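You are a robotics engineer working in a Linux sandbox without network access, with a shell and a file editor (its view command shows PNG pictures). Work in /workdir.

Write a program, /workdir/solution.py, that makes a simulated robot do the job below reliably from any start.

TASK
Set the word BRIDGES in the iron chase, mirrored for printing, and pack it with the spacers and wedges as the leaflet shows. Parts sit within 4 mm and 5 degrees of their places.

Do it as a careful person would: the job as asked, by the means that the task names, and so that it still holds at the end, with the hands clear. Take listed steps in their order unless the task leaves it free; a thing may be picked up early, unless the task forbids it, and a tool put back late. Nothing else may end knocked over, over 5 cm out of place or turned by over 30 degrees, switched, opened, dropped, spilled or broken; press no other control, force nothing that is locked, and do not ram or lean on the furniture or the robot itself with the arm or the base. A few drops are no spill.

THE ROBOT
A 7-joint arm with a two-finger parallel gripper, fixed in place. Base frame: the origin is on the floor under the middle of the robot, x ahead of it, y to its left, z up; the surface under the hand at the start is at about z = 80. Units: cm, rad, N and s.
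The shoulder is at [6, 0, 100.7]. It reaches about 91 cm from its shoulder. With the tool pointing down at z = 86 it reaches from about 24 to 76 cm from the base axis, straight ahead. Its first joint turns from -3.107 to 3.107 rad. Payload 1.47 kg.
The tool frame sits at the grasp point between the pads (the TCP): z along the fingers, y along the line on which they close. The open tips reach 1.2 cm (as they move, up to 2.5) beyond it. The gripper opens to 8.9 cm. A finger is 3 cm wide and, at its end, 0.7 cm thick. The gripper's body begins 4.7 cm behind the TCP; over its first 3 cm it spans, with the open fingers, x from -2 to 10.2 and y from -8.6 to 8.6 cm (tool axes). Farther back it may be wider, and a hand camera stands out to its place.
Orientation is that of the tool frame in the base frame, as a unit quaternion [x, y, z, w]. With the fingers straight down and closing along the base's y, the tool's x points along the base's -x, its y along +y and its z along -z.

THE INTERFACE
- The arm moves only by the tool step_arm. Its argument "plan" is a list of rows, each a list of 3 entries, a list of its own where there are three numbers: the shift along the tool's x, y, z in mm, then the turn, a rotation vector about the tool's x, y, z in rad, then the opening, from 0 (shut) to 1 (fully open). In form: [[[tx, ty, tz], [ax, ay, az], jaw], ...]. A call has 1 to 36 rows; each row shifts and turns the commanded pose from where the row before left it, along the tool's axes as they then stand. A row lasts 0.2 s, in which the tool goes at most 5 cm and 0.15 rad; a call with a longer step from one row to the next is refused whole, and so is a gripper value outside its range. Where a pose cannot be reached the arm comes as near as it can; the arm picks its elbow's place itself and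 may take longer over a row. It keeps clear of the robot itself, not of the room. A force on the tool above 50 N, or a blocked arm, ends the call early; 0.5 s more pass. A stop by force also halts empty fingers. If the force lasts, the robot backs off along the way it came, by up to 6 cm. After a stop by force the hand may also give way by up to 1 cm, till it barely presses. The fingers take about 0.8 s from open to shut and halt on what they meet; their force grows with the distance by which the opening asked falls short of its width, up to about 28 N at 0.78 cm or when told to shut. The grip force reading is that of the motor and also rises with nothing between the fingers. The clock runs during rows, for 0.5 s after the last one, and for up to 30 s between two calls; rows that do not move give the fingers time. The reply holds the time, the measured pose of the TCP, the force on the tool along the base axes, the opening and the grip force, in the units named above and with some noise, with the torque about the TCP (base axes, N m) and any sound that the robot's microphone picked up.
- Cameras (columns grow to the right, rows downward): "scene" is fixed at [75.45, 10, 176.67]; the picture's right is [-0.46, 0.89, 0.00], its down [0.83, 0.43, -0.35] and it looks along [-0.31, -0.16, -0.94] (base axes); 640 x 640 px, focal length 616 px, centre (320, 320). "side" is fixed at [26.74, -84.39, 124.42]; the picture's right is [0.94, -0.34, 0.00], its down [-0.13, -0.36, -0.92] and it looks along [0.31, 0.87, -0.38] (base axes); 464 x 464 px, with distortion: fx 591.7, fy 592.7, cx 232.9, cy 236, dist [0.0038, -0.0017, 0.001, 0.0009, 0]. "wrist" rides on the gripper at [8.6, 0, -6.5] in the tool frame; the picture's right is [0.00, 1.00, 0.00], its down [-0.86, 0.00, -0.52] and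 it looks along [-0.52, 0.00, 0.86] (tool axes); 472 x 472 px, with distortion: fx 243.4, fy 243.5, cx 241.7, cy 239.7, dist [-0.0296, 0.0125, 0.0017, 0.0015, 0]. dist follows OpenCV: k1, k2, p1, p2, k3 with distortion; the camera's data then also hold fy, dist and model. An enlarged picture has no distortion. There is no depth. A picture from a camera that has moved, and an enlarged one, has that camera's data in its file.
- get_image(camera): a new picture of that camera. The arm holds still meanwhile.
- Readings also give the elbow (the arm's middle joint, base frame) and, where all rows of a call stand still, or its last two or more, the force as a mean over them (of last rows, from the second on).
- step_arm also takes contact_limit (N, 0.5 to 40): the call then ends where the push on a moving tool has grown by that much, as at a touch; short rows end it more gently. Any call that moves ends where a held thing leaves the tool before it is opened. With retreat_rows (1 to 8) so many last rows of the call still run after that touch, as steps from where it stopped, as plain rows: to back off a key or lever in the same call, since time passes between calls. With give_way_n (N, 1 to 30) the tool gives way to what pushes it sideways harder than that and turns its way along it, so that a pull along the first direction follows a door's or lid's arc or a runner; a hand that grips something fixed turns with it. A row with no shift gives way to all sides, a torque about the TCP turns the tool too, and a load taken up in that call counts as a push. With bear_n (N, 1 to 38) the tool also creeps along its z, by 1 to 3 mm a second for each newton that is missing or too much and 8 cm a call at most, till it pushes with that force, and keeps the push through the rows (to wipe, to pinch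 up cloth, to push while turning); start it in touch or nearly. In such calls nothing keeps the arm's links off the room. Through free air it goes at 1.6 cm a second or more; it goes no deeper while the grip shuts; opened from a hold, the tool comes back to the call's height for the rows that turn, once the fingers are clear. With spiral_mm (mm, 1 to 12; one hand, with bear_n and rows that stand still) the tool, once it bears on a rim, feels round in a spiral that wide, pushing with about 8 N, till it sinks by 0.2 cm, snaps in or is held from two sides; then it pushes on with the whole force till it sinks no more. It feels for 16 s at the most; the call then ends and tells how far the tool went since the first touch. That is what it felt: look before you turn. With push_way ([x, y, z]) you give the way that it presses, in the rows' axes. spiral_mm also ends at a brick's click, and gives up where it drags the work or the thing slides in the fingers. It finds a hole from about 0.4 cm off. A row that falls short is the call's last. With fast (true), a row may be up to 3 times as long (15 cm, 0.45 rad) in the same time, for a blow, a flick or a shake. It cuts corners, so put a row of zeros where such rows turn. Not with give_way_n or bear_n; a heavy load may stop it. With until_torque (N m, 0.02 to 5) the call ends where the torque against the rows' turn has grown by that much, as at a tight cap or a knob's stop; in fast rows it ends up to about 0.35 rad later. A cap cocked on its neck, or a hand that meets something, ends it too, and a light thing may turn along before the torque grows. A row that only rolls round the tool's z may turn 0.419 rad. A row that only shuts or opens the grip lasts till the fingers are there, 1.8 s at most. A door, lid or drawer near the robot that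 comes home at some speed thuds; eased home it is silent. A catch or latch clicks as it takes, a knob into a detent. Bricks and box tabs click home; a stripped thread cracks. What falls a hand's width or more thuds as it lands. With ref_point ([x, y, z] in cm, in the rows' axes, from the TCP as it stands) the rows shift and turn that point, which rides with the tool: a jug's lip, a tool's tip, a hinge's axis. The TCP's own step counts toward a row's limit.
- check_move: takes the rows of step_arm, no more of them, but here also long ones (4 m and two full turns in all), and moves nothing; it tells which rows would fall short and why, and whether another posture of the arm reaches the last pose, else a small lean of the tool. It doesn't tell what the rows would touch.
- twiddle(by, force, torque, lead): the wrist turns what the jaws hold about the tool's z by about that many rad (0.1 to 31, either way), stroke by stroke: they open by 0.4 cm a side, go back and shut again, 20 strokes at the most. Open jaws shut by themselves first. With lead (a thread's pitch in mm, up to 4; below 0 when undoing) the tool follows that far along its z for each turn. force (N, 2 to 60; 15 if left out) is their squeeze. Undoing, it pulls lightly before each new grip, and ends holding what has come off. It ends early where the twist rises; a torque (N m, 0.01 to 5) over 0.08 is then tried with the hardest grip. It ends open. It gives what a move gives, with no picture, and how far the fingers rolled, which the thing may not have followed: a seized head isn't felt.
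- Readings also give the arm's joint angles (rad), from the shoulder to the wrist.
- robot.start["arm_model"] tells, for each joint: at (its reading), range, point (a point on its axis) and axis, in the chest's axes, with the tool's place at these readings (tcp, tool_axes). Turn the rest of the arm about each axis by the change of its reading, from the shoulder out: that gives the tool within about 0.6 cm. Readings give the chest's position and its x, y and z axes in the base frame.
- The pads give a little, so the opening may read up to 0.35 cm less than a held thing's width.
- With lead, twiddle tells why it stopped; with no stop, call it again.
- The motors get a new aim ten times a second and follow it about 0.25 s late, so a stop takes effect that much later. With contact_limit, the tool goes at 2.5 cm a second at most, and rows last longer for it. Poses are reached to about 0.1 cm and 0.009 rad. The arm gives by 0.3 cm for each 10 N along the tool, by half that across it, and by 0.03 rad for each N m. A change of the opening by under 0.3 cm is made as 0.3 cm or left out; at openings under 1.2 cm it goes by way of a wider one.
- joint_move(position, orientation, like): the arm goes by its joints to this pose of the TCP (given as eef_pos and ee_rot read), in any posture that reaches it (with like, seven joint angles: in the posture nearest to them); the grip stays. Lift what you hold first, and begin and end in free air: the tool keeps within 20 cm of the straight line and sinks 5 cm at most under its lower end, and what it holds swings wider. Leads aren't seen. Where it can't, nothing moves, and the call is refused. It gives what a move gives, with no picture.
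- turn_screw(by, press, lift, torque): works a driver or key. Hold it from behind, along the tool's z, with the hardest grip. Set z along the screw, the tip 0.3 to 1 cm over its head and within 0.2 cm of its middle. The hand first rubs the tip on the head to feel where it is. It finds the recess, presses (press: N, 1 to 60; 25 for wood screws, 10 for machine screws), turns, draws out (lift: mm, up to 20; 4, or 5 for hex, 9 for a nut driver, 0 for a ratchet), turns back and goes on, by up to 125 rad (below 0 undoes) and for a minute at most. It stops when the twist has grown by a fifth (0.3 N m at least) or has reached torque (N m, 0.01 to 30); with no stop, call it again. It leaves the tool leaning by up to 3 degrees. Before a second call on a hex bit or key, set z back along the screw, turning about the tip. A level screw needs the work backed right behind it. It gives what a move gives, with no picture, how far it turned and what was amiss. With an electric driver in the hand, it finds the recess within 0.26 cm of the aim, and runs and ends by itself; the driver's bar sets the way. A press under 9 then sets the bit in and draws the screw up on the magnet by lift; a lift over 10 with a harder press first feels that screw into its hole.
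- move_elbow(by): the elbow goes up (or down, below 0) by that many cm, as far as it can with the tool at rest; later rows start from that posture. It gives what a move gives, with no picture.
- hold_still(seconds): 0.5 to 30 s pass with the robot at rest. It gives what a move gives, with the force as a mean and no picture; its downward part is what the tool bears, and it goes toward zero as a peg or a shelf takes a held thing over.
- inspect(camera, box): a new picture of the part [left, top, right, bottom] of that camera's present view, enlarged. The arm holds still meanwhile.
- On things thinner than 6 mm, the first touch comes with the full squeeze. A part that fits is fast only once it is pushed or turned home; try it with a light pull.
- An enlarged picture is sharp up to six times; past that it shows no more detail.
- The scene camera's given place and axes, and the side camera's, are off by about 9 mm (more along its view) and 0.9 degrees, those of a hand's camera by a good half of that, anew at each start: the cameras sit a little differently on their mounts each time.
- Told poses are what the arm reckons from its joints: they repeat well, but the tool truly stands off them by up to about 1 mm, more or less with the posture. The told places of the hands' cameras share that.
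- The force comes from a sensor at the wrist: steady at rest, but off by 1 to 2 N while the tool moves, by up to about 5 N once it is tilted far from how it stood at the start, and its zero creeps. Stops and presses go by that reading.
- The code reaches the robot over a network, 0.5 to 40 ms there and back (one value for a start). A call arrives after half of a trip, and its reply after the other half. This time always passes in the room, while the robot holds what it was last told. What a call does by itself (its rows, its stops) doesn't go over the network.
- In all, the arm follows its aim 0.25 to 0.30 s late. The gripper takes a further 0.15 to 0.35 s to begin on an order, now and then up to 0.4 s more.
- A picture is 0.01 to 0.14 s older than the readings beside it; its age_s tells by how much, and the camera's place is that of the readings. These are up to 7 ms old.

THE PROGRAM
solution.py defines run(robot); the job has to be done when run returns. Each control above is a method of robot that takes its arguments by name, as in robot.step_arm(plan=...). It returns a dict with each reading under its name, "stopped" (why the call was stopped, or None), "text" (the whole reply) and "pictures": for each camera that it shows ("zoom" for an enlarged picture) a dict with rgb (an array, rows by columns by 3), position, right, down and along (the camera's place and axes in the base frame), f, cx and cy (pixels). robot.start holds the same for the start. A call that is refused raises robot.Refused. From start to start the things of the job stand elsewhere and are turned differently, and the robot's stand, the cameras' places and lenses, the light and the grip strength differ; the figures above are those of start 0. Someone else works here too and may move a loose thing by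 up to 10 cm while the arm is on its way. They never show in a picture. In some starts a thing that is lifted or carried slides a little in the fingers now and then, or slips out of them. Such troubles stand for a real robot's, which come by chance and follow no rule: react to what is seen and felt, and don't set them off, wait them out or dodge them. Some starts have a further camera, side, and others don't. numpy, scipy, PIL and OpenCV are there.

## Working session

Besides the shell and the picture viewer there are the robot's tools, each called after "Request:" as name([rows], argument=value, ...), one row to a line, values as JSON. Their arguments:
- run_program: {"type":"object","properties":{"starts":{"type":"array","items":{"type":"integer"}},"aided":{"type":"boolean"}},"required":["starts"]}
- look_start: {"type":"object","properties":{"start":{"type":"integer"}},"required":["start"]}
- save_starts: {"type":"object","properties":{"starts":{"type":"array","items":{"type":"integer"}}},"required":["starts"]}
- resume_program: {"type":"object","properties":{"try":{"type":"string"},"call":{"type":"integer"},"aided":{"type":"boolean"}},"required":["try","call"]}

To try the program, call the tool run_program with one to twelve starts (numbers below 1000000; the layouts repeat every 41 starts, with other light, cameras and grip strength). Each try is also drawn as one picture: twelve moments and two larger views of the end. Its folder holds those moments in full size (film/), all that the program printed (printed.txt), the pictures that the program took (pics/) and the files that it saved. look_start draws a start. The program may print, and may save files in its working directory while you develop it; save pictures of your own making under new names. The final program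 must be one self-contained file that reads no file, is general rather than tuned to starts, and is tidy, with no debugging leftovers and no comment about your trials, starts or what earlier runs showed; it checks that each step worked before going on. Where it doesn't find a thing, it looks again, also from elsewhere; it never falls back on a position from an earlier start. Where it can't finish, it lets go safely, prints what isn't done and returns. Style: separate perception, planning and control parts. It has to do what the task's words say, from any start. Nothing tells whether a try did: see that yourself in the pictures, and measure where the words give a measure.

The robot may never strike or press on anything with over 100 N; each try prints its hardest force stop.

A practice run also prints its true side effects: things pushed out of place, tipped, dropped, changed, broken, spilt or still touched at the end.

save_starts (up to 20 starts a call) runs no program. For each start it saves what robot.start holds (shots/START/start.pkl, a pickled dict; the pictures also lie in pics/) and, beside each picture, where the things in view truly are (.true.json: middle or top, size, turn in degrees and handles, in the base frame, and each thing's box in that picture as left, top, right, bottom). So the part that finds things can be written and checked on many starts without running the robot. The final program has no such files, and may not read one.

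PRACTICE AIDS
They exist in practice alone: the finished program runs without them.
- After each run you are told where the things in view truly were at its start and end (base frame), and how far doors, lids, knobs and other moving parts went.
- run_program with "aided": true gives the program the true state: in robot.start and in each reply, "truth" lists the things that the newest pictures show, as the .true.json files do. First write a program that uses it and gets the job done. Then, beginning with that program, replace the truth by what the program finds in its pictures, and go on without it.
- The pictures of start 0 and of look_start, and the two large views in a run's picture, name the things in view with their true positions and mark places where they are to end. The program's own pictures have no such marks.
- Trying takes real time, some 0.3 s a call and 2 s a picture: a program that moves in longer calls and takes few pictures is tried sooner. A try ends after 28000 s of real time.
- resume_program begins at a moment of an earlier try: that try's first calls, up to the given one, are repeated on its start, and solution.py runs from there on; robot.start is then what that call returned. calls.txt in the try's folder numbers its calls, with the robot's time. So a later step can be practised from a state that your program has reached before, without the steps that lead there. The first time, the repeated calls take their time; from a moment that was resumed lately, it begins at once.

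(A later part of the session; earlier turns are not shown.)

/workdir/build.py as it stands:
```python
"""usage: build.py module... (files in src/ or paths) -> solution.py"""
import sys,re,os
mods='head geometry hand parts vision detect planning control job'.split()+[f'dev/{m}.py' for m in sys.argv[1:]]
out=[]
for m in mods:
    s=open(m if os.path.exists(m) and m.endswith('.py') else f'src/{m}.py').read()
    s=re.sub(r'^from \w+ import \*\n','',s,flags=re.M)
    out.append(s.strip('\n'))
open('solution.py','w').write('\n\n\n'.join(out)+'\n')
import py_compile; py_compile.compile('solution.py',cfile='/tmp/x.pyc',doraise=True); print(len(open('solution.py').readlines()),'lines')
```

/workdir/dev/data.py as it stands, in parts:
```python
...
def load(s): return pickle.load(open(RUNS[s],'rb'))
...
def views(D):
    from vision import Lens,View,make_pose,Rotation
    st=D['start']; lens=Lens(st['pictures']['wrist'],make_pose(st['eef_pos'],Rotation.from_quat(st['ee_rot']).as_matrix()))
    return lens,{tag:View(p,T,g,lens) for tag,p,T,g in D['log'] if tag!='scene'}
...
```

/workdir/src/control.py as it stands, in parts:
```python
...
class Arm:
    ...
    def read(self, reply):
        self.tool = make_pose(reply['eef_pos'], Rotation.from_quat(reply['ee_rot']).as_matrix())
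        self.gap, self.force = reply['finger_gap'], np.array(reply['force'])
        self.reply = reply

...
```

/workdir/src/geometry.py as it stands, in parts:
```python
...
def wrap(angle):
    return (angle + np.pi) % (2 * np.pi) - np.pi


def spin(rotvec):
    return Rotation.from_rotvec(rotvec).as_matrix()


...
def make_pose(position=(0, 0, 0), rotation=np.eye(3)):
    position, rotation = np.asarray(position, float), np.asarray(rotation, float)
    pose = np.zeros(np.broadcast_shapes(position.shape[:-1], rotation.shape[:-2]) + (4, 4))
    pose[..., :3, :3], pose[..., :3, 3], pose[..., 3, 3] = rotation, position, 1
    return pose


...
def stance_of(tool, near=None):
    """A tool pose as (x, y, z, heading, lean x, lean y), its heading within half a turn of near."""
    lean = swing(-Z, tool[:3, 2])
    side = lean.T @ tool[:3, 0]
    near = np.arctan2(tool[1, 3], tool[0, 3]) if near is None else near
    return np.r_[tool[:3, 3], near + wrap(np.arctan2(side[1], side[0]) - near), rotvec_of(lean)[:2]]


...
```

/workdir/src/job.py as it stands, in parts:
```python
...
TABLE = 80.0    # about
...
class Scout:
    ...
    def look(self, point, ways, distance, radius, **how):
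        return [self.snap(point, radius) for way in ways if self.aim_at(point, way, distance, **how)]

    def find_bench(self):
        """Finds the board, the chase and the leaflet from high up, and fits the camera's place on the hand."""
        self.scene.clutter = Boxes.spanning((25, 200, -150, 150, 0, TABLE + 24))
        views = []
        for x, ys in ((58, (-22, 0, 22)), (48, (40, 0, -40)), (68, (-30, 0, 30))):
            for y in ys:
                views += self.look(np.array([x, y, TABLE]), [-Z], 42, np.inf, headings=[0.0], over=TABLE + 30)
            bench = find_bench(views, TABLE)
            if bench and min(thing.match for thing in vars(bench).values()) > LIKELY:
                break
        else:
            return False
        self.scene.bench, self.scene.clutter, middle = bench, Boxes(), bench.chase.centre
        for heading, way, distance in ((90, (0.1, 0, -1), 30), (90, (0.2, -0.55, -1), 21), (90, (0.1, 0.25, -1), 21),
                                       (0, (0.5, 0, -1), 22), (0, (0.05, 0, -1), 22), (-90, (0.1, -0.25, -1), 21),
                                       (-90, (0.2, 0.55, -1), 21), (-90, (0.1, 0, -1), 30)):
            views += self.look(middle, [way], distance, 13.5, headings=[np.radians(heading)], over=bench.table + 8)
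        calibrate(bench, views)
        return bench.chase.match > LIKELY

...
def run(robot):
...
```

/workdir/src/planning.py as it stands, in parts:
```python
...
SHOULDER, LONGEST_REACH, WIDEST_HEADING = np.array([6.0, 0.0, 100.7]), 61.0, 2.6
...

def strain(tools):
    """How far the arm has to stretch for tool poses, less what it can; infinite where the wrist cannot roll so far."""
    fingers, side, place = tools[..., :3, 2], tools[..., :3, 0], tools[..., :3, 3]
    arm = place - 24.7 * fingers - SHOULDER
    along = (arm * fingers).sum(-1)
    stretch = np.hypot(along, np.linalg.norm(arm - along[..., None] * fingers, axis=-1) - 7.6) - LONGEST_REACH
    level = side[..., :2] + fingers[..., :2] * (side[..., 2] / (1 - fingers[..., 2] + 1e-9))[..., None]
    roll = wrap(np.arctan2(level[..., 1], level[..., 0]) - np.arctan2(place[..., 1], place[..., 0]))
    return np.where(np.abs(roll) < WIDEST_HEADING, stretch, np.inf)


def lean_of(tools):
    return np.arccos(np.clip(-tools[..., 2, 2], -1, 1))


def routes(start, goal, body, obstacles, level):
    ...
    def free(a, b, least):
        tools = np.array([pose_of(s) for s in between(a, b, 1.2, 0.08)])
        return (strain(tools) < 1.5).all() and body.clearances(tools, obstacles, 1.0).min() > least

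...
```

```bash
cd /workdir && python3 - <<'E'
p='/workdir/src/planning.py'; s=open(p).read()
a=s.index('def strain(tools):'); b=s.index('def lean_of')
s=s[:a]+'''def stretch(tools):
    """How far the arm has to stretch for tool poses, less what it can."""
    fingers = tools[..., :3, 2]
    arm = tools[..., :3, 3] - 24.7 * fingers - SHOULDER
    along = (arm * fingers).sum(-1)
    return np.hypot(along, np.linalg.norm(arm - along[..., None] * fingers, axis=-1) - 7.6) - LONGEST_REACH


def strain(tools):
    """The stretch, but infinite where the wrist cannot roll so far."""
    fingers, side, place = tools[..., :3, 2], tools[..., :3, 0], tools[..., :3, 3]
    level = side[..., :2] + fingers[..., :2] * (side[..., 2] / (1 - fingers[..., 2] + 1e-9))[..., None]
    roll = wrap(np.arctan2(level[..., 1], level[..., 0]) - np.arctan2(place[..., 1], place[..., 0]))
    return np.where(np.abs(roll) < WIDEST_HEADING, stretch(tools), np.inf)


'''+s[b:]
s=s.replace("return (strain(tools) < 1.5).all() and body","return stretch(tools).max() < 1.5 and body")
open(p,'w').write(s)
p='/workdir/src/job.py'; s=open(p).read()
s=s.replace("bench = find_bench(views, TABLE)","bench = find_bench(views, TABLE) if views else None")
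open(p,'w').write(s)
E
python3 build.py trace
cat > dev/fake.py <<'E'
"""Runs the program on a dummy robot (blank pictures) to catch plain errors up to the first look."""
import sys,pickle; sys.path.insert(0,'src')
from job import *
st=pickle.load(open('shots/17/start.pkl','rb'))
class R:
    start=st; Refused=Exception
    def __init__(s): s.T=make_pose(st['eef_pos'],Rotation.from_quat(st['ee_rot']).as_matrix())
    def step_arm(s,plan,**k):
        for t,r,j in plan: s.T=s.T@make_pose(np.array(t)/10,spin(r))
        print(len(plan),stance_of(s.T).round(2))
        return dict(eef_pos=s.T[:3,3],ee_rot=Rotation.from_matrix(s.T[:3,:3]).as_quat(),finger_gap=j*8.89,force=[0,0,0],stopped=None)
    def check_move(s,plan): return {}
    def inspect(s,**k): return dict(pictures=dict(zoom=st['pictures']['wrist']))
run(R())
E
python3 dev/fake.py 2>&1 | tail -20
```

```text
1964 lines
2 [ 38.88  -4.85 114.    -3.14   0.     0.  ]
30 [ 51.13 -21.94 113.57  -0.    -0.    -0.25]
10 [ 5.1130e+01  6.0000e-02  1.1357e+02 -0.0000e+00 -0.0000e+00 -2.5000e-01]
10 [ 51.13  22.06 113.57  -0.    -0.    -0.25]
10 [ 41.13  40.06 113.57  -0.    -0.    -0.25]
14 [ 4.1130e+01  6.0000e-02  1.1357e+02 -0.0000e+00 -0.0000e+00 -2.5000e-01]
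14 [ 41.13 -39.94 113.57  -0.    -0.    -0.25]
11 [ 62.66 -29.94 114.53  -0.    -0.    -0.42]
12 [ 6.1130e+01  6.0000e-02  1.1357e+02 -0.0000e+00 -0.0000e+00 -2.5000e-01]
12 [ 62.66  30.06 114.53  -0.    -0.    -0.42]
14 [ 42.   0. 108.  -0.   0.  -0.]
Not done: the chase was not found.
```

Request:
run_program(starts=[17], aided=true)

```text
start 17: the program ran to its end; ended at 1032 s after 857 calls; force stops 0; side effects: none; picture: runs/012_start17/film.png
truly, at the start (base frame, cm): long spacer middle [55.6, -32.8, 82.3], turned -90.0 degrees; letter b block middle [40.1, 16.9, 82.7], turned -132.0 degrees; letter r block middle [61.1, 22.9, 81.9], turned -117.0 degrees; letter i block middle [52.8, 11.2, 82.7], turned 9.0 degrees; letter d block middle [44.6, 27.4, 81.9], turned 43.0 degrees; letter g block middle [40.4, 10.0, 82.7], turned 61.0 degrees; letter e block middle [52.4, 21.9, 82.7], turned -95.0 degrees; letter s block middle [43.5, -36.8, 82.7], turned 40.0 degrees; short spacer middle [45.9, -24.3, 82.3], turned -122.0 degrees; long spacer middle [50.9, -32.8, 82.3], turned -90.0 degrees; short wedge middle [42.5, -1.6, 83.4], turned -90.0 degrees; long wedge middle [42.5, -14.1, 83.4], turned -90.0 degrees; iron chase middle [52.3, -9.1, 82.1], turned -90.0 degrees; typesetting board middle [49.1, -9.1, 80.7], turned -90.0 degrees; printing forme leaflet middle [69.4, -10.5, 93.3], turned -90.0 degrees
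truly, at the end (base frame, cm): long spacer middle [55.8, -9.1, 82.7], turned -90.0 degrees; letter b block middle [53.1, -17.8, 83.1], turned -90.0 degrees; letter r block middle [53.1, -15.1, 83.1], turned -90.0 degrees; letter i block middle [53.1, -13.1, 83.1], turned -90.0 degrees; letter d block middle [53.1, -11.1, 83.1], turned -90.0 degrees; letter g block middle [53.1, -8.2, 83.1], turned -90.0 degrees; letter e block middle [53.1, -5.6, 83.1], turned -90.0 degrees; letter s block middle [53.1, -3.2, 83.1], turned 90.0 degrees; short spacer middle [45.9, -24.3, 82.3], turned -122.0 degrees; long spacer middle [47.9, 13.4, 82.3], turned 60.0 degrees; short wedge middle [42.5, -1.6, 83.4], turned -90.0 degrees; long wedge middle [42.5, -14.1, 83.4], turned -90.0 degrees; iron chase middle [52.3, -9.1, 82.1], turned -90.0 degrees; typesetting board middle [49.1, -9.1, 80.7], turned -90.0 degrees; printing forme leaflet middle [69.4, -10.5, 93.3], turned -90.0 degrees; loan card middle [53.0, 30.0, 80.1], turned -180.0 degrees
truly, parts that move: label printer print key slides from 0 (shut) to 3 (open) mm: -0 at the start, -0 to -0 on the way, -0 at the end; embossing press lever turns from 0 (shut) to 48 (open) degrees: -0 at the start, -0 to -0 on the way, -0 at the end; label printer delete key slides from 0 (shut) to 3 (open) mm: -0 at the start, -0 to -0 on the way, -0 at the end; hole punch lever turns from 0 (shut) to 48 (open) degrees: -0 at the start, -0 to -0 on the way, -0 at the end; label printer r key slides from 0 (shut) to 3 (open) mm: -0 at the start, -0 to -0 on the way, -0 at the end; label printer z key slides from 0 (shut) to 3 (open) mm: -0 at the start, -0 to -0 on the way, -0 at the end; booklet stapler lever turns from 0 (shut) to 48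 (open) degrees: -0 at the start, -0 to -0 on the way, -0 at the end
Looking again: the letter G is no longer there.
Looking again: the letter I cannot be taken.
Looking again: the letter R cannot be taken.
Looking again: the letter I cannot be taken.
Looking again: the letter I cannot be taken.
Looking again: the letter I is not where it was.
Looking again: the letter I cannot be taken.
Looking again: the letter I is not where it was.
Not done: the letter I is not in its place; the short spacer is not in its place; the near spacer is not in its place; the long wedge is not in its place; the short wedge is not in its place.
calls 857 t 1031.9 cpu 149
```

```bash
cd /workdir
sed -n 1,95p runs/012_start17/trace.txt | cut -c1-170
```

```text
   1     1 find_bench
  34    43  chase [52.31 -9.07 82.18] yaw -90 tilt 0 m0.91/42 true-off [0.01 0.03 0.08] yaw -90.0 tilt 0
  34    43  board [49.09 -9.07 80.78] yaw -90 tilt 0 m0.72/26
  34    43  leaflet [ 59.76 -10.45  93.28] yaw -90 tilt 0 m0.80/17
  34    43 survey
  98    83  long wedge [ 42.54 -14.09  83.48] yaw 90 tilt 2 m0.75/18 true-off [0.04 0.01 0.08] yaw -90.0 tilt 0
  98    83  short wedge [42.52 -1.58 83.43] yaw 90 tilt 1 m0.70/9 true-off [0.02 0.02 0.03] yaw -90.0 tilt 0
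  98    83  long spacer [ 50.92 -32.77  82.37] yaw 90 tilt 1 m0.80/17 true-off [0.02 0.03 0.07] yaw -90.0 tilt 0
  98    83  long spacer [ 55.62 -32.77  82.3 ] yaw 90 tilt 1 m0.71/15 true-off [ 0.02  0.03 -0.  ] yaw -90.0 tilt 0
  98    83  short spacer [ 45.94 -24.29  82.36] yaw 58 tilt 0 m0.82/9 true-off [0.04 0.01 0.06] yaw -122.0 tilt 0
  98    83  letter G [40.42 10.02 82.66] yaw 61 tilt 0 m0.75/23 true-off [ 0.02  0.02 -0.04] yaw 61.0 tilt 0
  98    83  letter B [40.13 16.91 82.67] yaw -133 tilt 1 m0.73/22 true-off [ 0.03  0.01 -0.03] yaw -132.0 tilt 0
  98    83  letter E [52.41 21.95 82.7 ] yaw -95 tilt 0 m0.75/21 true-off [0.01 0.05 0.  ] yaw -95.0 tilt 0
  98    83  letter S [ 43.52 -36.79  82.68] yaw 41 tilt 0 m0.78/21 true-off [ 0.02  0.01 -0.02] yaw 40.0 tilt 0
  98    83  letter R [61.14 22.85 81.84] yaw -117 tilt 23 m0.69/21 true-off [ 0.04 -0.05 -0.06] yaw -117.0 tilt 23
  98    83  letter I [52.81 11.22 82.76] yaw 8 tilt 0 m0.75/17 true-off [0.01 0.02 0.06] yaw 9.0 tilt 0
  98    83  letter D [44.59 27.35 81.98] yaw 43 tilt 20 m0.75/22 true-off [-0.01 -0.05  0.08] yaw 43.0 tilt 19
  98    83  clutter [[68.0, 30.0], [68.0, 32.0]] 2
  98    83 advance far spacer long spacer
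  98    83  examine long spacer
 104   119   long spacer [ 55.61 -32.76  82.23] yaw 90 tilt 2 m0.81/18 true-off [ 0.01  0.04 -0.07] yaw -90.0 tilt 0 2 views
 104   119  pick long spacer
 110   128   > 11r lim 4 at [55.7, -32.79, 84.84] F [0.1, 0.2, 0.2] gap 2.49 
 112   131   long spacer [ 55.57 -32.69  85.27] yaw -90 tilt 1 m0.81/18 true-off [-0.03  0.01 -0.03] yaw -90.0 tilt 0 gap 1.32 open 2.5 stance [ 55.67 -32.75  87.85   1.5
 112   131  set_in far spacer
 115   134   held [ 0.02 -0.    0.01] [-0.  -0.1 -0. ] long spacer [54.   -8.64 86.23] yaw -90 tilt 2 m0.91/9 true-off [ 0.    0.06 -0.07] yaw -90.0 tilt 3
 115   134   chase True [0.   0.02] 0.0 m0.87
 117   138   > 11r lim 2.5 at [53.98, -8.83, 86.35] F [0.1, -0.2, 0.2] gap 1.29 
 118   139   > 3r lim 2 at [54.03, -8.79, 86.22] F [0.0, -0.2, 0.3] gap 1.29 
 119   142   > 15r lim 1.3 at [54.0, -9.32, 86.21] F [0.0, 0.9, 0.2] gap 1.29 stopped in row 12: the force on the tool changed by as much as was asked; the commanded pose
 121   145   > 7r lim 3 at [53.95, -9.15, 85.72] F [0.0, 0.5, -0.2] gap 1.29 
 122   147   > 13r lim 2.0 at [54.0, -9.15, 85.25] F [0.0, 0.4, 0.7] gap 1.29 stopped in row 9: the force on the tool changed by as much as was asked; the commanded pose 
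 125   150  snug long spacer far spacer
 125   150   push long spacer
 129   154    > 8r lim 3 at [51.59, -9.12, 84.74] F [-0.1, 0.1, 0.5] gap 0.0 
 130   157    > 11r lim 2 at [53.4, -9.05, 84.75] F [-0.1, -0.1, 0.5] gap 0.0 
 131   160    > 25r lim 1.2 at [53.81, -9.08, 84.79] F [-0.8, 0.2, 0.5] gap 0.0 stopped in row 12: the force on the tool changed by as much as was asked; the commanded po
 132   162  check_forme
 138   167   chase True [-0.01 -0.01] -0.0 m0.87
 138   167   chase [52.3  -9.05 82.18] yaw -90 tilt 0 m0.87/31 true-off [0.   0.05 0.08] yaw -90.0 tilt 0
 138   167   far spacer [ 0.03  0.03 -0.05] [ 1.  0. -0.] m0.92 
 138   167 advance letter B letter B
 138   167  examine letter B
 144   173   letter B [40.12 16.94 82.67] yaw -132 tilt 0 m0.82/27 true-off [ 0.02  0.04 -0.03] yaw -132.0 tilt 0 2 views
 144   173  pick letter B
 150   182   > 12r lim 4 at [40.4, 17.25, 85.05] F [-0.3, 0.0, 0.1] gap 5.21 
 152   186   letter B [40.1  17.   85.76] yaw -132 tilt 0 m0.83/27 true-off [ 0.   -0.    0.06] yaw -132.0 tilt 0 gap 4.0 open 5.2 stance [40.41 17.28 88.06  0.83  0.   -
 152   186  set_in letter B
 155   190   held [-0.02  0.   -0.01] [ 0.   0.1 -0. ] letter B [ 51.85 -17.26  85.99] yaw -90 tilt 0 m0.61/14 true-off [-0.05 -0.06 -0.01] yaw -90.0 tilt 0
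 155   190   chase True [-0.02 -0.  ] -0.0 m0.88
 157   193   > 11r lim 2.5 at [51.81, -16.73, 85.94] F [0.1, 0.0, 0.4] gap 4.0 
 158   195   > 5r lim 2 at [51.93, -16.67, 85.61] F [0.1, 0.2, 0.4] gap 4.0 
 159   198   > 11r lim 1.3 at [51.89, -17.32, 85.59] F [0.0, 0.3, 0.3] gap 4.0 
 160   199   > 11r lim 2.0 at [51.87, -17.32, 85.4] F [0.2, 0.1, 0.8] gap 4.0 stopped in row 6: the force on the tool changed by as much as was asked; the commanded pose 
 163   202  snug letter B letter B
 163   202   push letter B
 167   207    > 8r lim 3 at [48.09, -17.72, 85.51] F [0.2, 0.2, 0.4] gap 0.0 
 168   209    > 8r lim 2 at [49.33, -17.72, 85.57] F [0.2, 0.2, 0.5] gap 0.0 
 169   212    > 24r lim 1.2 at [49.83, -17.73, 85.53] F [-0.2, 0.0, 0.4] gap 0.0 stopped in row 12: the force on the tool changed by as much as was asked; the commanded p
 170   214  check_forme
 176   218   chase True [ 0.03 -0.01] 0.0 m0.84
 176   218   chase [52.31 -9.06 82.18] yaw -90 tilt 0 m0.84/28 true-off [0.01 0.04 0.08] yaw -90.0 tilt 0
 176   218   far spacer [ 0.07  0.03 -0.05] [1. 0. 0.] m0.93 
 176   218   letter B [-0.02  0.03 -0.01] [ 0. -0. -0.] m0.77 
 176   218 advance letter R letter R
 176   218  examine letter R
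 182   224   letter R [61.15 22.9  81.87] yaw -117 tilt 23 m0.85/28 true-off [ 0.05  0.   -0.03] yaw -117.0 tilt 23 2 views
 182   224  pick letter R
 189   239   > 13r lim 4 at [62.21, 22.83, 84.14] F [-0.2, 0.7, 0.2] gap 5.21 
 191   242   letter R [61.15 22.88 84.79] yaw -117 tilt 23 m0.79/24 true-off [ 0.05 -0.02 -0.01] yaw -117.0 tilt 23 gap 4.0 open 5.2 stance [62.18 22.82 87.08 -2.04  0.18
 191   242  set_in letter R
 194   247   held [0.02 0.   0.01] [-0.   0.1 -0. ] letter R [ 51.94 -14.52  86.06] yaw -90 tilt 0 m0.67/18 true-off [ 0.04  0.08 -0.04] yaw -90.0 tilt 1
 194   247   chase True [-0.01  0.01] 0.1 m0.75
 196   251   > 11r lim 2.5 at [51.94, -14.07, 86.11] F [-0.1, 0.3, 0.2] gap 4.0 
 197   252   > 4r lim 2 at [51.94, -14.06, 85.86] F [0.2, 0.3, 0.4] gap 4.0 
 198   255   > 11r lim 1.3 at [51.93, -14.59, 85.84] F [0.1, 0.4, 0.1] gap 4.0 
 199   257   > 12r lim 2.0 at [51.92, -14.64, 85.55] F [0.4, 0.5, 0.5] gap 4.0 stopped in row 7: the force on the tool changed by as much as was asked; the commanded pose
 202   260  snug letter R letter R
 202   260   push letter R
 206   265    > 8r lim 3 at [48.16, -15.06, 85.54] F [0.2, 0.2, 0.2] gap 0.0 
 207   267    > 8r lim 2 at [49.37, -15.06, 85.59] F [0.2, 0.4, 0.2] gap 0.0 
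 208   270    > 24r lim 1.2 at [50.0, -15.09, 85.6] F [-0.3, 0.4, 0.2] gap 0.0 stopped in row 14: the force on the tool changed by as much as was asked; the commanded pos
 209   272  check_forme
 215   277   chase True [-0.01 -0.04] -0.0 m0.85
 215   277   chase [52.29 -9.09 82.18] yaw -90 tilt 0 m0.85/29 true-off [-0.01  0.01  0.08] yaw -90.0 tilt 0
 215   277   far spacer [ 0.05  0.03 -0.03] [ 1. -0. -0.] m0.92 
 215   277   letter B [ 0.01 -0.01  0.07] [ 0. -0. -0.] m0.78 
 215   277   letter R [0.03 0.03 0.02] [ 0. -0.  0.] m0.84 
 215   277 advance letter I letter I
 215   277  examine letter I
 221   283   letter I [52.77 11.21 82.72] yaw 8 tilt 0 m0.76/19 true-off [-0.03  0.01  0.02] yaw 9.0 tilt 0 2 views
 221   283  pick letter I
 227   294   > 12r lim 4 at [51.74, 11.09, 85.06] F [0.1, 0.1, 0.3] gap 5.15 
 229   298   letter I [52.74 11.19 85.74] yaw 8 tilt 0 m0.78/19 true-off [ 0.04 -0.01  0.04] yaw 8.0 tilt 0 gap 4.0 open 5.2 stance [51.7  11.06 88.05  0.15 -0.   -0.  ]
 229   298  set_in letter I
```

View /workdir/runs/012_start17/film.png

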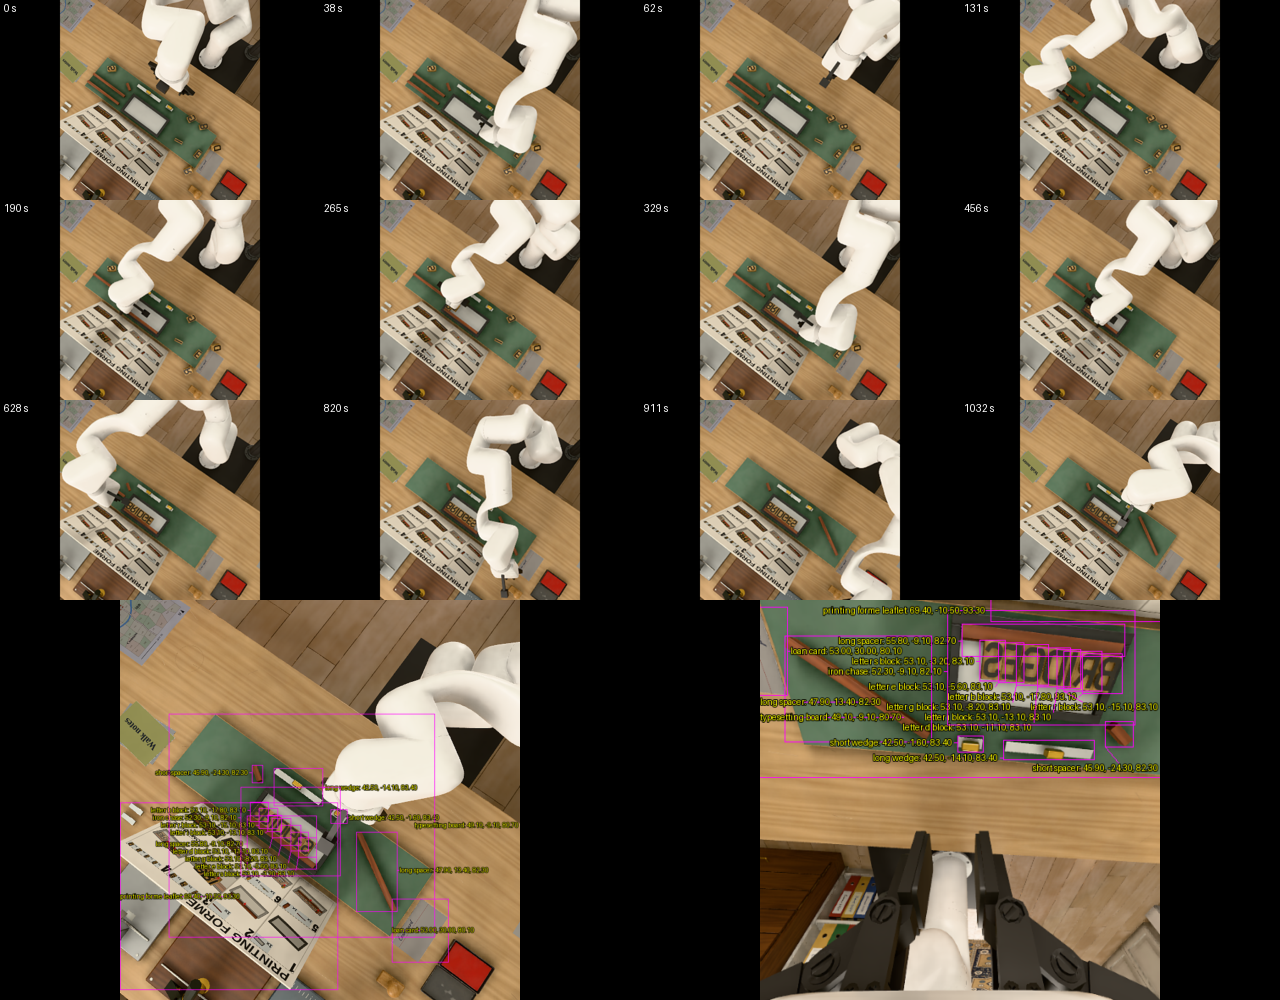

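```bash
cd /workdir && grep -v ' > [0-9]' runs/012_start17/trace.txt | awk '$1>=229 && $1<=620' | grep -v -E 'push|snug|set_in|check_forme|true-off.*tilt 0$' | cut -c1-150 | awk '!/far spacer \[|letter B \[/' | head -120
```

```text
 229   298   letter I [52.74 11.19 85.74] yaw 8 tilt 0 m0.78/19 true-off [ 0.04 -0.01  0.04] yaw 8.0 tilt 0 gap 4.0 open 5.2 stance [51.7  11.06 88.05
 232   302   chase True [0.03 0.05] -0.1 m0.72
 253   331   chase True [-0.03 -0.03] 0.1 m0.84
 253   331   letter R [ 0.1   0.03 -0.03] [ 0. -3. -0.] m0.83 
 253   331   letter I [ 0.05  0.03 -0.02] [0. 0. 0.] m0.80 
 253   331 advance letter D letter D
 253   331  examine letter D
 259   338   letter D [44.55 27.38 81.9 ] yaw 44 tilt 19 m0.83/28 true-off [-0.05 -0.02 -0.  ] yaw 43.0 tilt 19 2 views
 259   338  pick letter D
 267   353   letter D [44.59 27.37 84.92] yaw 44 tilt 19 m0.82/27 true-off [-0.01 -0.03  0.02] yaw 44.0 tilt 19 gap 4.0 open 5.2 stance [44.31 27.89 8
 270   358   chase True [0.01 0.04] -0.0 m0.78
 291   388   chase True [-0.01 -0.03] -0.0 m0.84
 291   388   letter R [ 0.12  0.05 -0.05] [ 0. -3. -0.] m0.81 
 291   388   letter I [ 0.07  0.04 -0.05] [ 0. -0.  0.] m0.78 
 291   388   letter D [ 0.12 -0.05 -0.05] [ 0. -3.  0.] m0.54 
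 291   388 advance letter G letter G
 291   388  examine letter G
 297   393   letter G [40.39 10.01 82.64] yaw 61 tilt 0 m0.85/28 true-off [-0.01  0.01 -0.06] yaw 61.0 tilt 0 2 views
 297   393  pick letter G
 301   402   SETBACK the letter G is no longer there
 301   402  SETBACK the letter G is no longer there
 301   402 recover letter G
 302   403  survey
 329   422   clutter [[68.0, 30.0], [68.0, 32.0]] 2
 329   422 advance letter G letter G
 329   422  examine letter G
 335   429   letter G [46.07  6.15 82.69] yaw 62 tilt 0 m0.88/30 true-off [-0.03  0.05 -0.01] yaw 62.0 tilt 0 2 views
 335   429  pick letter G
 343   439   letter G [46.02  6.13 85.7 ] yaw 62 tilt 0 m0.87/29 true-off [ 0.02 -0.07 -0.  ] yaw 62.0 tilt 0 gap 4.0 open 5.2 stance [45.92  5.9  88.
 346   444   chase True [ 0.01 -0.  ] -0.2 m0.75
 367   473   chase True [-0.02 -0.01] 0.2 m0.86
 367   473   letter R [ 0.1   0.03 -0.02] [ 0. -3. -0.] m0.82 
 367   473   letter I [ 0.09  0.04 -0.04] [ 0. -1.  0.] m0.79 
 367   473   letter D [ 0.12 -0.05 -0.06] [ 3. -2. -0.] m0.58 NOT
 367   473   letter G [ 0.07  0.03 -0.02] [ 0.  0. -0.] m0.74 
 367   473 advance letter D letter D
 380   488   chase True [0.02 0.01] 0.1 m0.84
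 380   488   letter R [ 0.1   0.03 -0.03] [-0. -3. -0.] m0.83 
 380   488   letter I [ 0.1   0.04 -0.06] [ 0. -2.  0.] m0.78 
 380   488   letter D [ 0.13  0.04 -0.06] [ 0. -2. -0.] m0.80 
 380   488   letter G [ 0.07  0.03 -0.03] [ 0. -0. -0.] m0.73 
 380   488 advance letter E letter E
 380   488  examine letter E
 386   494   letter E [52.39 21.92 82.66] yaw -95 tilt 0 m0.87/26 true-off [-0.01  0.02 -0.04] yaw -95.0 tilt 0 2 views
 386   494  pick letter E
 394   512   letter E [52.38 21.93 85.64] yaw -95 tilt 0 m0.87/25 true-off [-0.02 -0.07  0.04] yaw -95.0 tilt 0 gap 4.0 open 5.2 stance [52.46 22.56 8
 397   515   chase True [-0.01  0.01] -0.1 m0.80
 418   545   chase True [0.02 0.01] -0.0 m0.88
 418   545   letter R [0.09 0.03 0.  ] [ 0. -4. -0.] m0.76 NOT
 418   545   letter I [0.13 0.03 0.04] [-0. -5. -0.] m0.73 NOT
 418   545   letter D [ 0.11  0.03 -0.  ] [ 0. -2. -0.] m0.77 
 418   545   letter G [0.04 0.02 0.03] [0. 1. 0.] m0.75 
 418   545   letter E [-0.07  0.03  0.04] [ 0. -0. -0.] m0.79 
 418   545 advance letter R letter R
 431   559   chase True [0.01 0.02] 0.0 m0.87
 431   559   letter R [ 0.08  0.04 -0.02] [-0. -2. -0.] m0.80 
 431   559   letter I [0.16 0.03 0.  ] [-0. -5. -0.] m0.77 NOT
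 431   559   letter D [ 0.11  0.03 -0.04] [ 0. -2. -0.] m0.75 
 431   559   letter G [0.05 0.03 0.01] [ 0.  1. -0.] m0.73 
 431   559   letter E [-0.07  0.03  0.02] [ 0. -0. -0.] m0.79 
 431   559 advance letter I letter I
 431   559  examine letter I
 437   565   letter I [ 53.15 -13.12  83.09] yaw 90 tilt 1 m0.89/16 true-off [ 0.05 -0.02 -0.01] yaw -90.0 tilt 0 2 views
 437   565  pick letter I
 437   565   False
 437   565  set_aside
 437   565   pick letter I
 437   565    False
 437   565   SETBACK the letter I cannot be taken
 437   565  SETBACK the letter I cannot be taken
 437   565 recover letter I
 438   568  survey
 465   586   clutter [[68.0, 30.0], [68.0, 32.0]] 2
 471   598   chase True [-0.01 -0.02] 0.0 m0.85
 471   598   letter R [0.1  0.03 0.  ] [-0. -4. -0.] m0.73 NOT
 471   598   letter D [ 0.11  0.03 -0.02] [ 0. -2. -0.] m0.77 
 471   598   letter G [0.03 0.03 0.01] [0. 1. 0.] m0.72 
 471   598   letter E [-0.08  0.03  0.02] [ 0. -0. -0.] m0.78 
 471   598 advance letter R letter R
 484   612   chase True [ 0.01 -0.01] -0.0 m0.87
 484   612   letter R [ 0.11  0.05 -0.06] [ 0. -5. -0.] m0.72 NOT
 484   612   letter D [ 0.1   0.03 -0.05] [ 0. -2.  0.] m0.76 
 484   612   letter G [ 0.02  0.03 -0.01] [0. 1. 0.] m0.73 
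 484   612   letter E [-0.1   0.04 -0.01] [ 0. -0.  0.] m0.78 
 484   612 advance letter R letter R
 484   612  examine letter R
 490   618   letter R [ 53.15 -15.1   83.07] yaw -90 tilt 2 m0.80/23 true-off [ 0.05  0.   -0.03] yaw -90.0 tilt 0 2 views
 490   618  pick letter R
 490   618   False
 490   618  set_aside
 490   618   pick letter R
 490   618    False
 490   618   SETBACK the letter R cannot be taken
 490   618  SETBACK the letter R cannot be taken
 490   618 recover letter R
 491   621  survey
 509   634   clutter [[68.0, 30.0], [68.0, 32.0]] 2
 515   641   chase True [-0.01  0.03] 0.0 m0.85
 515   641   letter R [ 0.08  0.04 -0.02] [ 0. -3. -0.] m0.79 
 515   641   letter I [ 0.09  0.04 -0.02] [-0. -2. -0.] m0.76 
 515   641   letter D [ 0.1   0.03 -0.04] [-0. -2. -0.] m0.76 
 515   641   letter G [0.04 0.02 0.02] [ 0.  1. -0.] m0.74 
 515   641   letter E [-0.07  0.03  0.03] [ 0. -0. -0.] m0.79 
 515   641 advance letter S letter S
 515   641  examine letter S
 521   648   letter S [ 43.53 -36.76  82.65] yaw 40 tilt 0 m0.82/26 true-off [ 0.03  0.04 -0.05] yaw 40.0 tilt 0 2 views
 521   648  pick letter S
 529   660   letter S [ 43.52 -36.79  85.67] yaw -140 tilt 0 m0.82/25 true-off [ 0.02  0.01 -0.03] yaw 40.0 tilt 0 gap 4.0 open 5.2 stance [ 43.95 -36
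 532   664   chase True [ 0.02 -0.04] -0.0 m0.71
 553   693   chase True [-0.01  0.03] 0.0 m0.86
 553   693   letter R [0.07 0.03 0.  ] [ 0. -3. -0.] m0.78 
 553   693   letter I [0.14 0.03 0.01] [-0. -5. -0.] m0.78 NOT
 553   693   letter D [ 0.1   0.03 -0.03] [ 0. -2. -0.] m0.76 
 553   693   letter G [0.05 0.02 0.02] [ 0.  0. -0.] m0.73 
 553   693   letter E [-0.07  0.01  0.04] [-0.  2.  1.] m0.81 
 553   693   letter S [-0.03  0.02  0.05] [ 0. -0.  0.] m0.81 
 553   693 advance letter I letter I
 553   693  examine letter I
 559   699   letter I [ 53.15 -13.12  83.04] yaw 90 tilt 2 m0.88/16 true-off [ 0.05 -0.02 -0.06] yaw -90.0 tilt 0 2 views
 559   699  pick letter I
```

```bash
cd /workdir && awk '$1>=559' runs/012_start17/trace.txt | grep -v -E ' > [0-9]|\] \[|chase True' | grep -E 'advance|SETBACK|long spacer|short|False' | cut -c1-150 | head -50;  grep -c 'short' runs/012_start17/trace.txt; grep '> short' runs/012_start17/trace.txt | cut -c1-200 | head
```

```text
 559   699   False
 559   699    False
 559   699   SETBACK the letter I cannot be taken
 559   699  SETBACK the letter I cannot be taken
 578   714   short wedge [42.51 -1.56 83.48] yaw 90 tilt 0 m0.72/8 true-off [0.01 0.04 0.08] yaw -90.0 tilt 0
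 578   714   long spacer [ 50.91 -32.79  82.32] yaw 90 tilt 1 m0.74/11 true-off [0.01 0.01 0.02] yaw -90.0 tilt 0
 578   714   long spacer [55.81 -9.11 82.67] yaw -90 tilt 1 m0.87/11 true-off [ 0.01 -0.01 -0.03] yaw -90.0 tilt 0
 578   714   short spacer [ 45.89 -24.26  82.29] yaw 58 tilt 1 m0.74/9 true-off [-0.01  0.04 -0.01] yaw -122.0 tilt 0
 584   727 advance letter I
 632   768   short wedge [42.5  -1.57 83.45] yaw 90 tilt 1 m0.59/8 true-off [0.   0.03 0.05] yaw -90.0 tilt 0
 632   768   long spacer [ 50.91 -32.83  82.3 ] yaw 90 tilt 1 m0.82/21 true-off [ 0.01 -0.03 -0.  ] yaw -90.0 tilt 0
 632   768   long spacer [55.88 -9.14 82.66] yaw -90 tilt 5 m0.88/15 true-off [ 0.08 -0.04 -0.04] yaw -90.0 tilt 0
 632   768   short spacer [ 45.91 -24.29  82.31] yaw 58 tilt 1 m0.67/9 true-off [0.01 0.01 0.01] yaw -122.0 tilt 0
 632   768 advance far spacer long spacer
 632   768  examine long spacer
 638   784   long spacer [55.81 -9.12 82.67] yaw -90 tilt 0 m0.88/14 true-off [ 0.01 -0.02 -0.03] yaw -90.0 tilt 0 2 views
 638   784  pick long spacer
 638   784   False
 638   784   pick long spacer
 638   784    False
 638   784   pick long spacer
 646   798    long spacer [ 50.81 -32.85  85.32] yaw 90 tilt 2 m0.90/7 true-off [ 0.01 -0.05  0.02] yaw -90.0 tilt 0 gap 1.32 open 2.5 stance [ 50.89 
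 654   811 advance letter I letter I
 663   820   False
 663   820    False
 663   820   SETBACK the letter I cannot be taken
 663   820  SETBACK the letter I cannot be taken
 691   841   short wedge [42.5  -1.57 83.45] yaw 90 tilt 1 m0.59/8 true-off [0.   0.03 0.05] yaw -90.0 tilt 0
 691   841   long spacer [47.95 13.41 82.32] yaw -120 tilt 0 m0.83/8 true-off [0.05 0.01 0.02] yaw 60.0 tilt 0
 691   841   long spacer [55.81 -9.12 82.67] yaw -90 tilt 0 m0.88/14 true-off [ 0.01 -0.02 -0.03] yaw -90.0 tilt 0
 691   841   short spacer [ 45.91 -24.29  82.31] yaw 58 tilt 1 m0.67/9 true-off [0.01 0.01 0.01] yaw -122.0 tilt 0
 691   841 advance letter I letter I
 700   862   SETBACK the letter I is not where it was
 700   862  SETBACK the letter I is not where it was
 728   882   short wedge [42.5  -1.57 83.45] yaw 90 tilt 1 m0.59/8 true-off [0.   0.03 0.05] yaw -90.0 tilt 0
 728   882   long spacer [47.95 13.41 82.32] yaw -120 tilt 0 m0.83/8 true-off [0.05 0.01 0.02] yaw 60.0 tilt 0
 728   882   long spacer [55.81 -9.12 82.67] yaw -90 tilt 0 m0.88/14 true-off [ 0.01 -0.02 -0.03] yaw -90.0 tilt 0
 728   882   short spacer [ 45.91 -24.29  82.31] yaw 58 tilt 1 m0.67/9 true-off [0.01 0.01 0.01] yaw -122.0 tilt 0
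 728   882 advance letter I letter I
 737   902   False
 737   902    False
 737   902   SETBACK the letter I cannot be taken
 737   902  SETBACK the letter I cannot be taken
 765   923   short wedge [42.5  -1.57 83.45] yaw 90 tilt 1 m0.59/8 true-off [0.   0.03 0.05] yaw -90.0 tilt 0
 765   923   long spacer [47.95 13.41 82.32] yaw -120 tilt 0 m0.83/8 true-off [0.05 0.01 0.02] yaw 60.0 tilt 0
 765   923   long spacer [55.81 -9.12 82.67] yaw -90 tilt 0 m0.88/14 true-off [ 0.01 -0.02 -0.03] yaw -90.0 tilt 0
 765   923   short spacer [ 45.91 -24.29  82.31] yaw 58 tilt 1 m0.67/9 true-off [0.01 0.01 0.01] yaw -122.0 tilt 0
 765   923 advance letter I
 805   967   > short row 2, 3 (row 2: joint 1 at its end (1 is at the shoulder); short by 5.8 cm and 0.087 rad; another posture of the arm reaches the
 806   967   > short row 2, 3 (row 2: joint 1 at its end (1 is at the shoulder); short by 5.8 cm and 0.087 rad; another posture of the arm reaches the
27
 805   967   > short row 2, 3 (row 2: joint 1 at its end (1 is at the shoulder); short by 5.8 cm and 0.087 rad; another posture of the arm reaches the last pose)
 806   967   > short row 2, 3 (row 2: joint 1 at its end (1 is at the shoulder); short by 5.8 cm and 0.087 rad; another posture of the arm reaches the last pose)
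 807   967   > short row 2, 3 (row 2: joint 1 at its end (1 is at the shoulder); short by 0.5 cm and 0.0 rad; another posture of the arm reaches the last pose)
 811   970   > short row 2, 3 (row 2: joint 1 at its end (1 is at the shoulder); short by 5.5 cm and 0.105 rad; another posture of the arm reaches the last pose)
 812   970   > short row 2, 3 (row 2: joint 1 at its end (1 is at the shoulder); short by 5.5 cm and 0.105 rad; another posture of the arm reaches the last pose)
```

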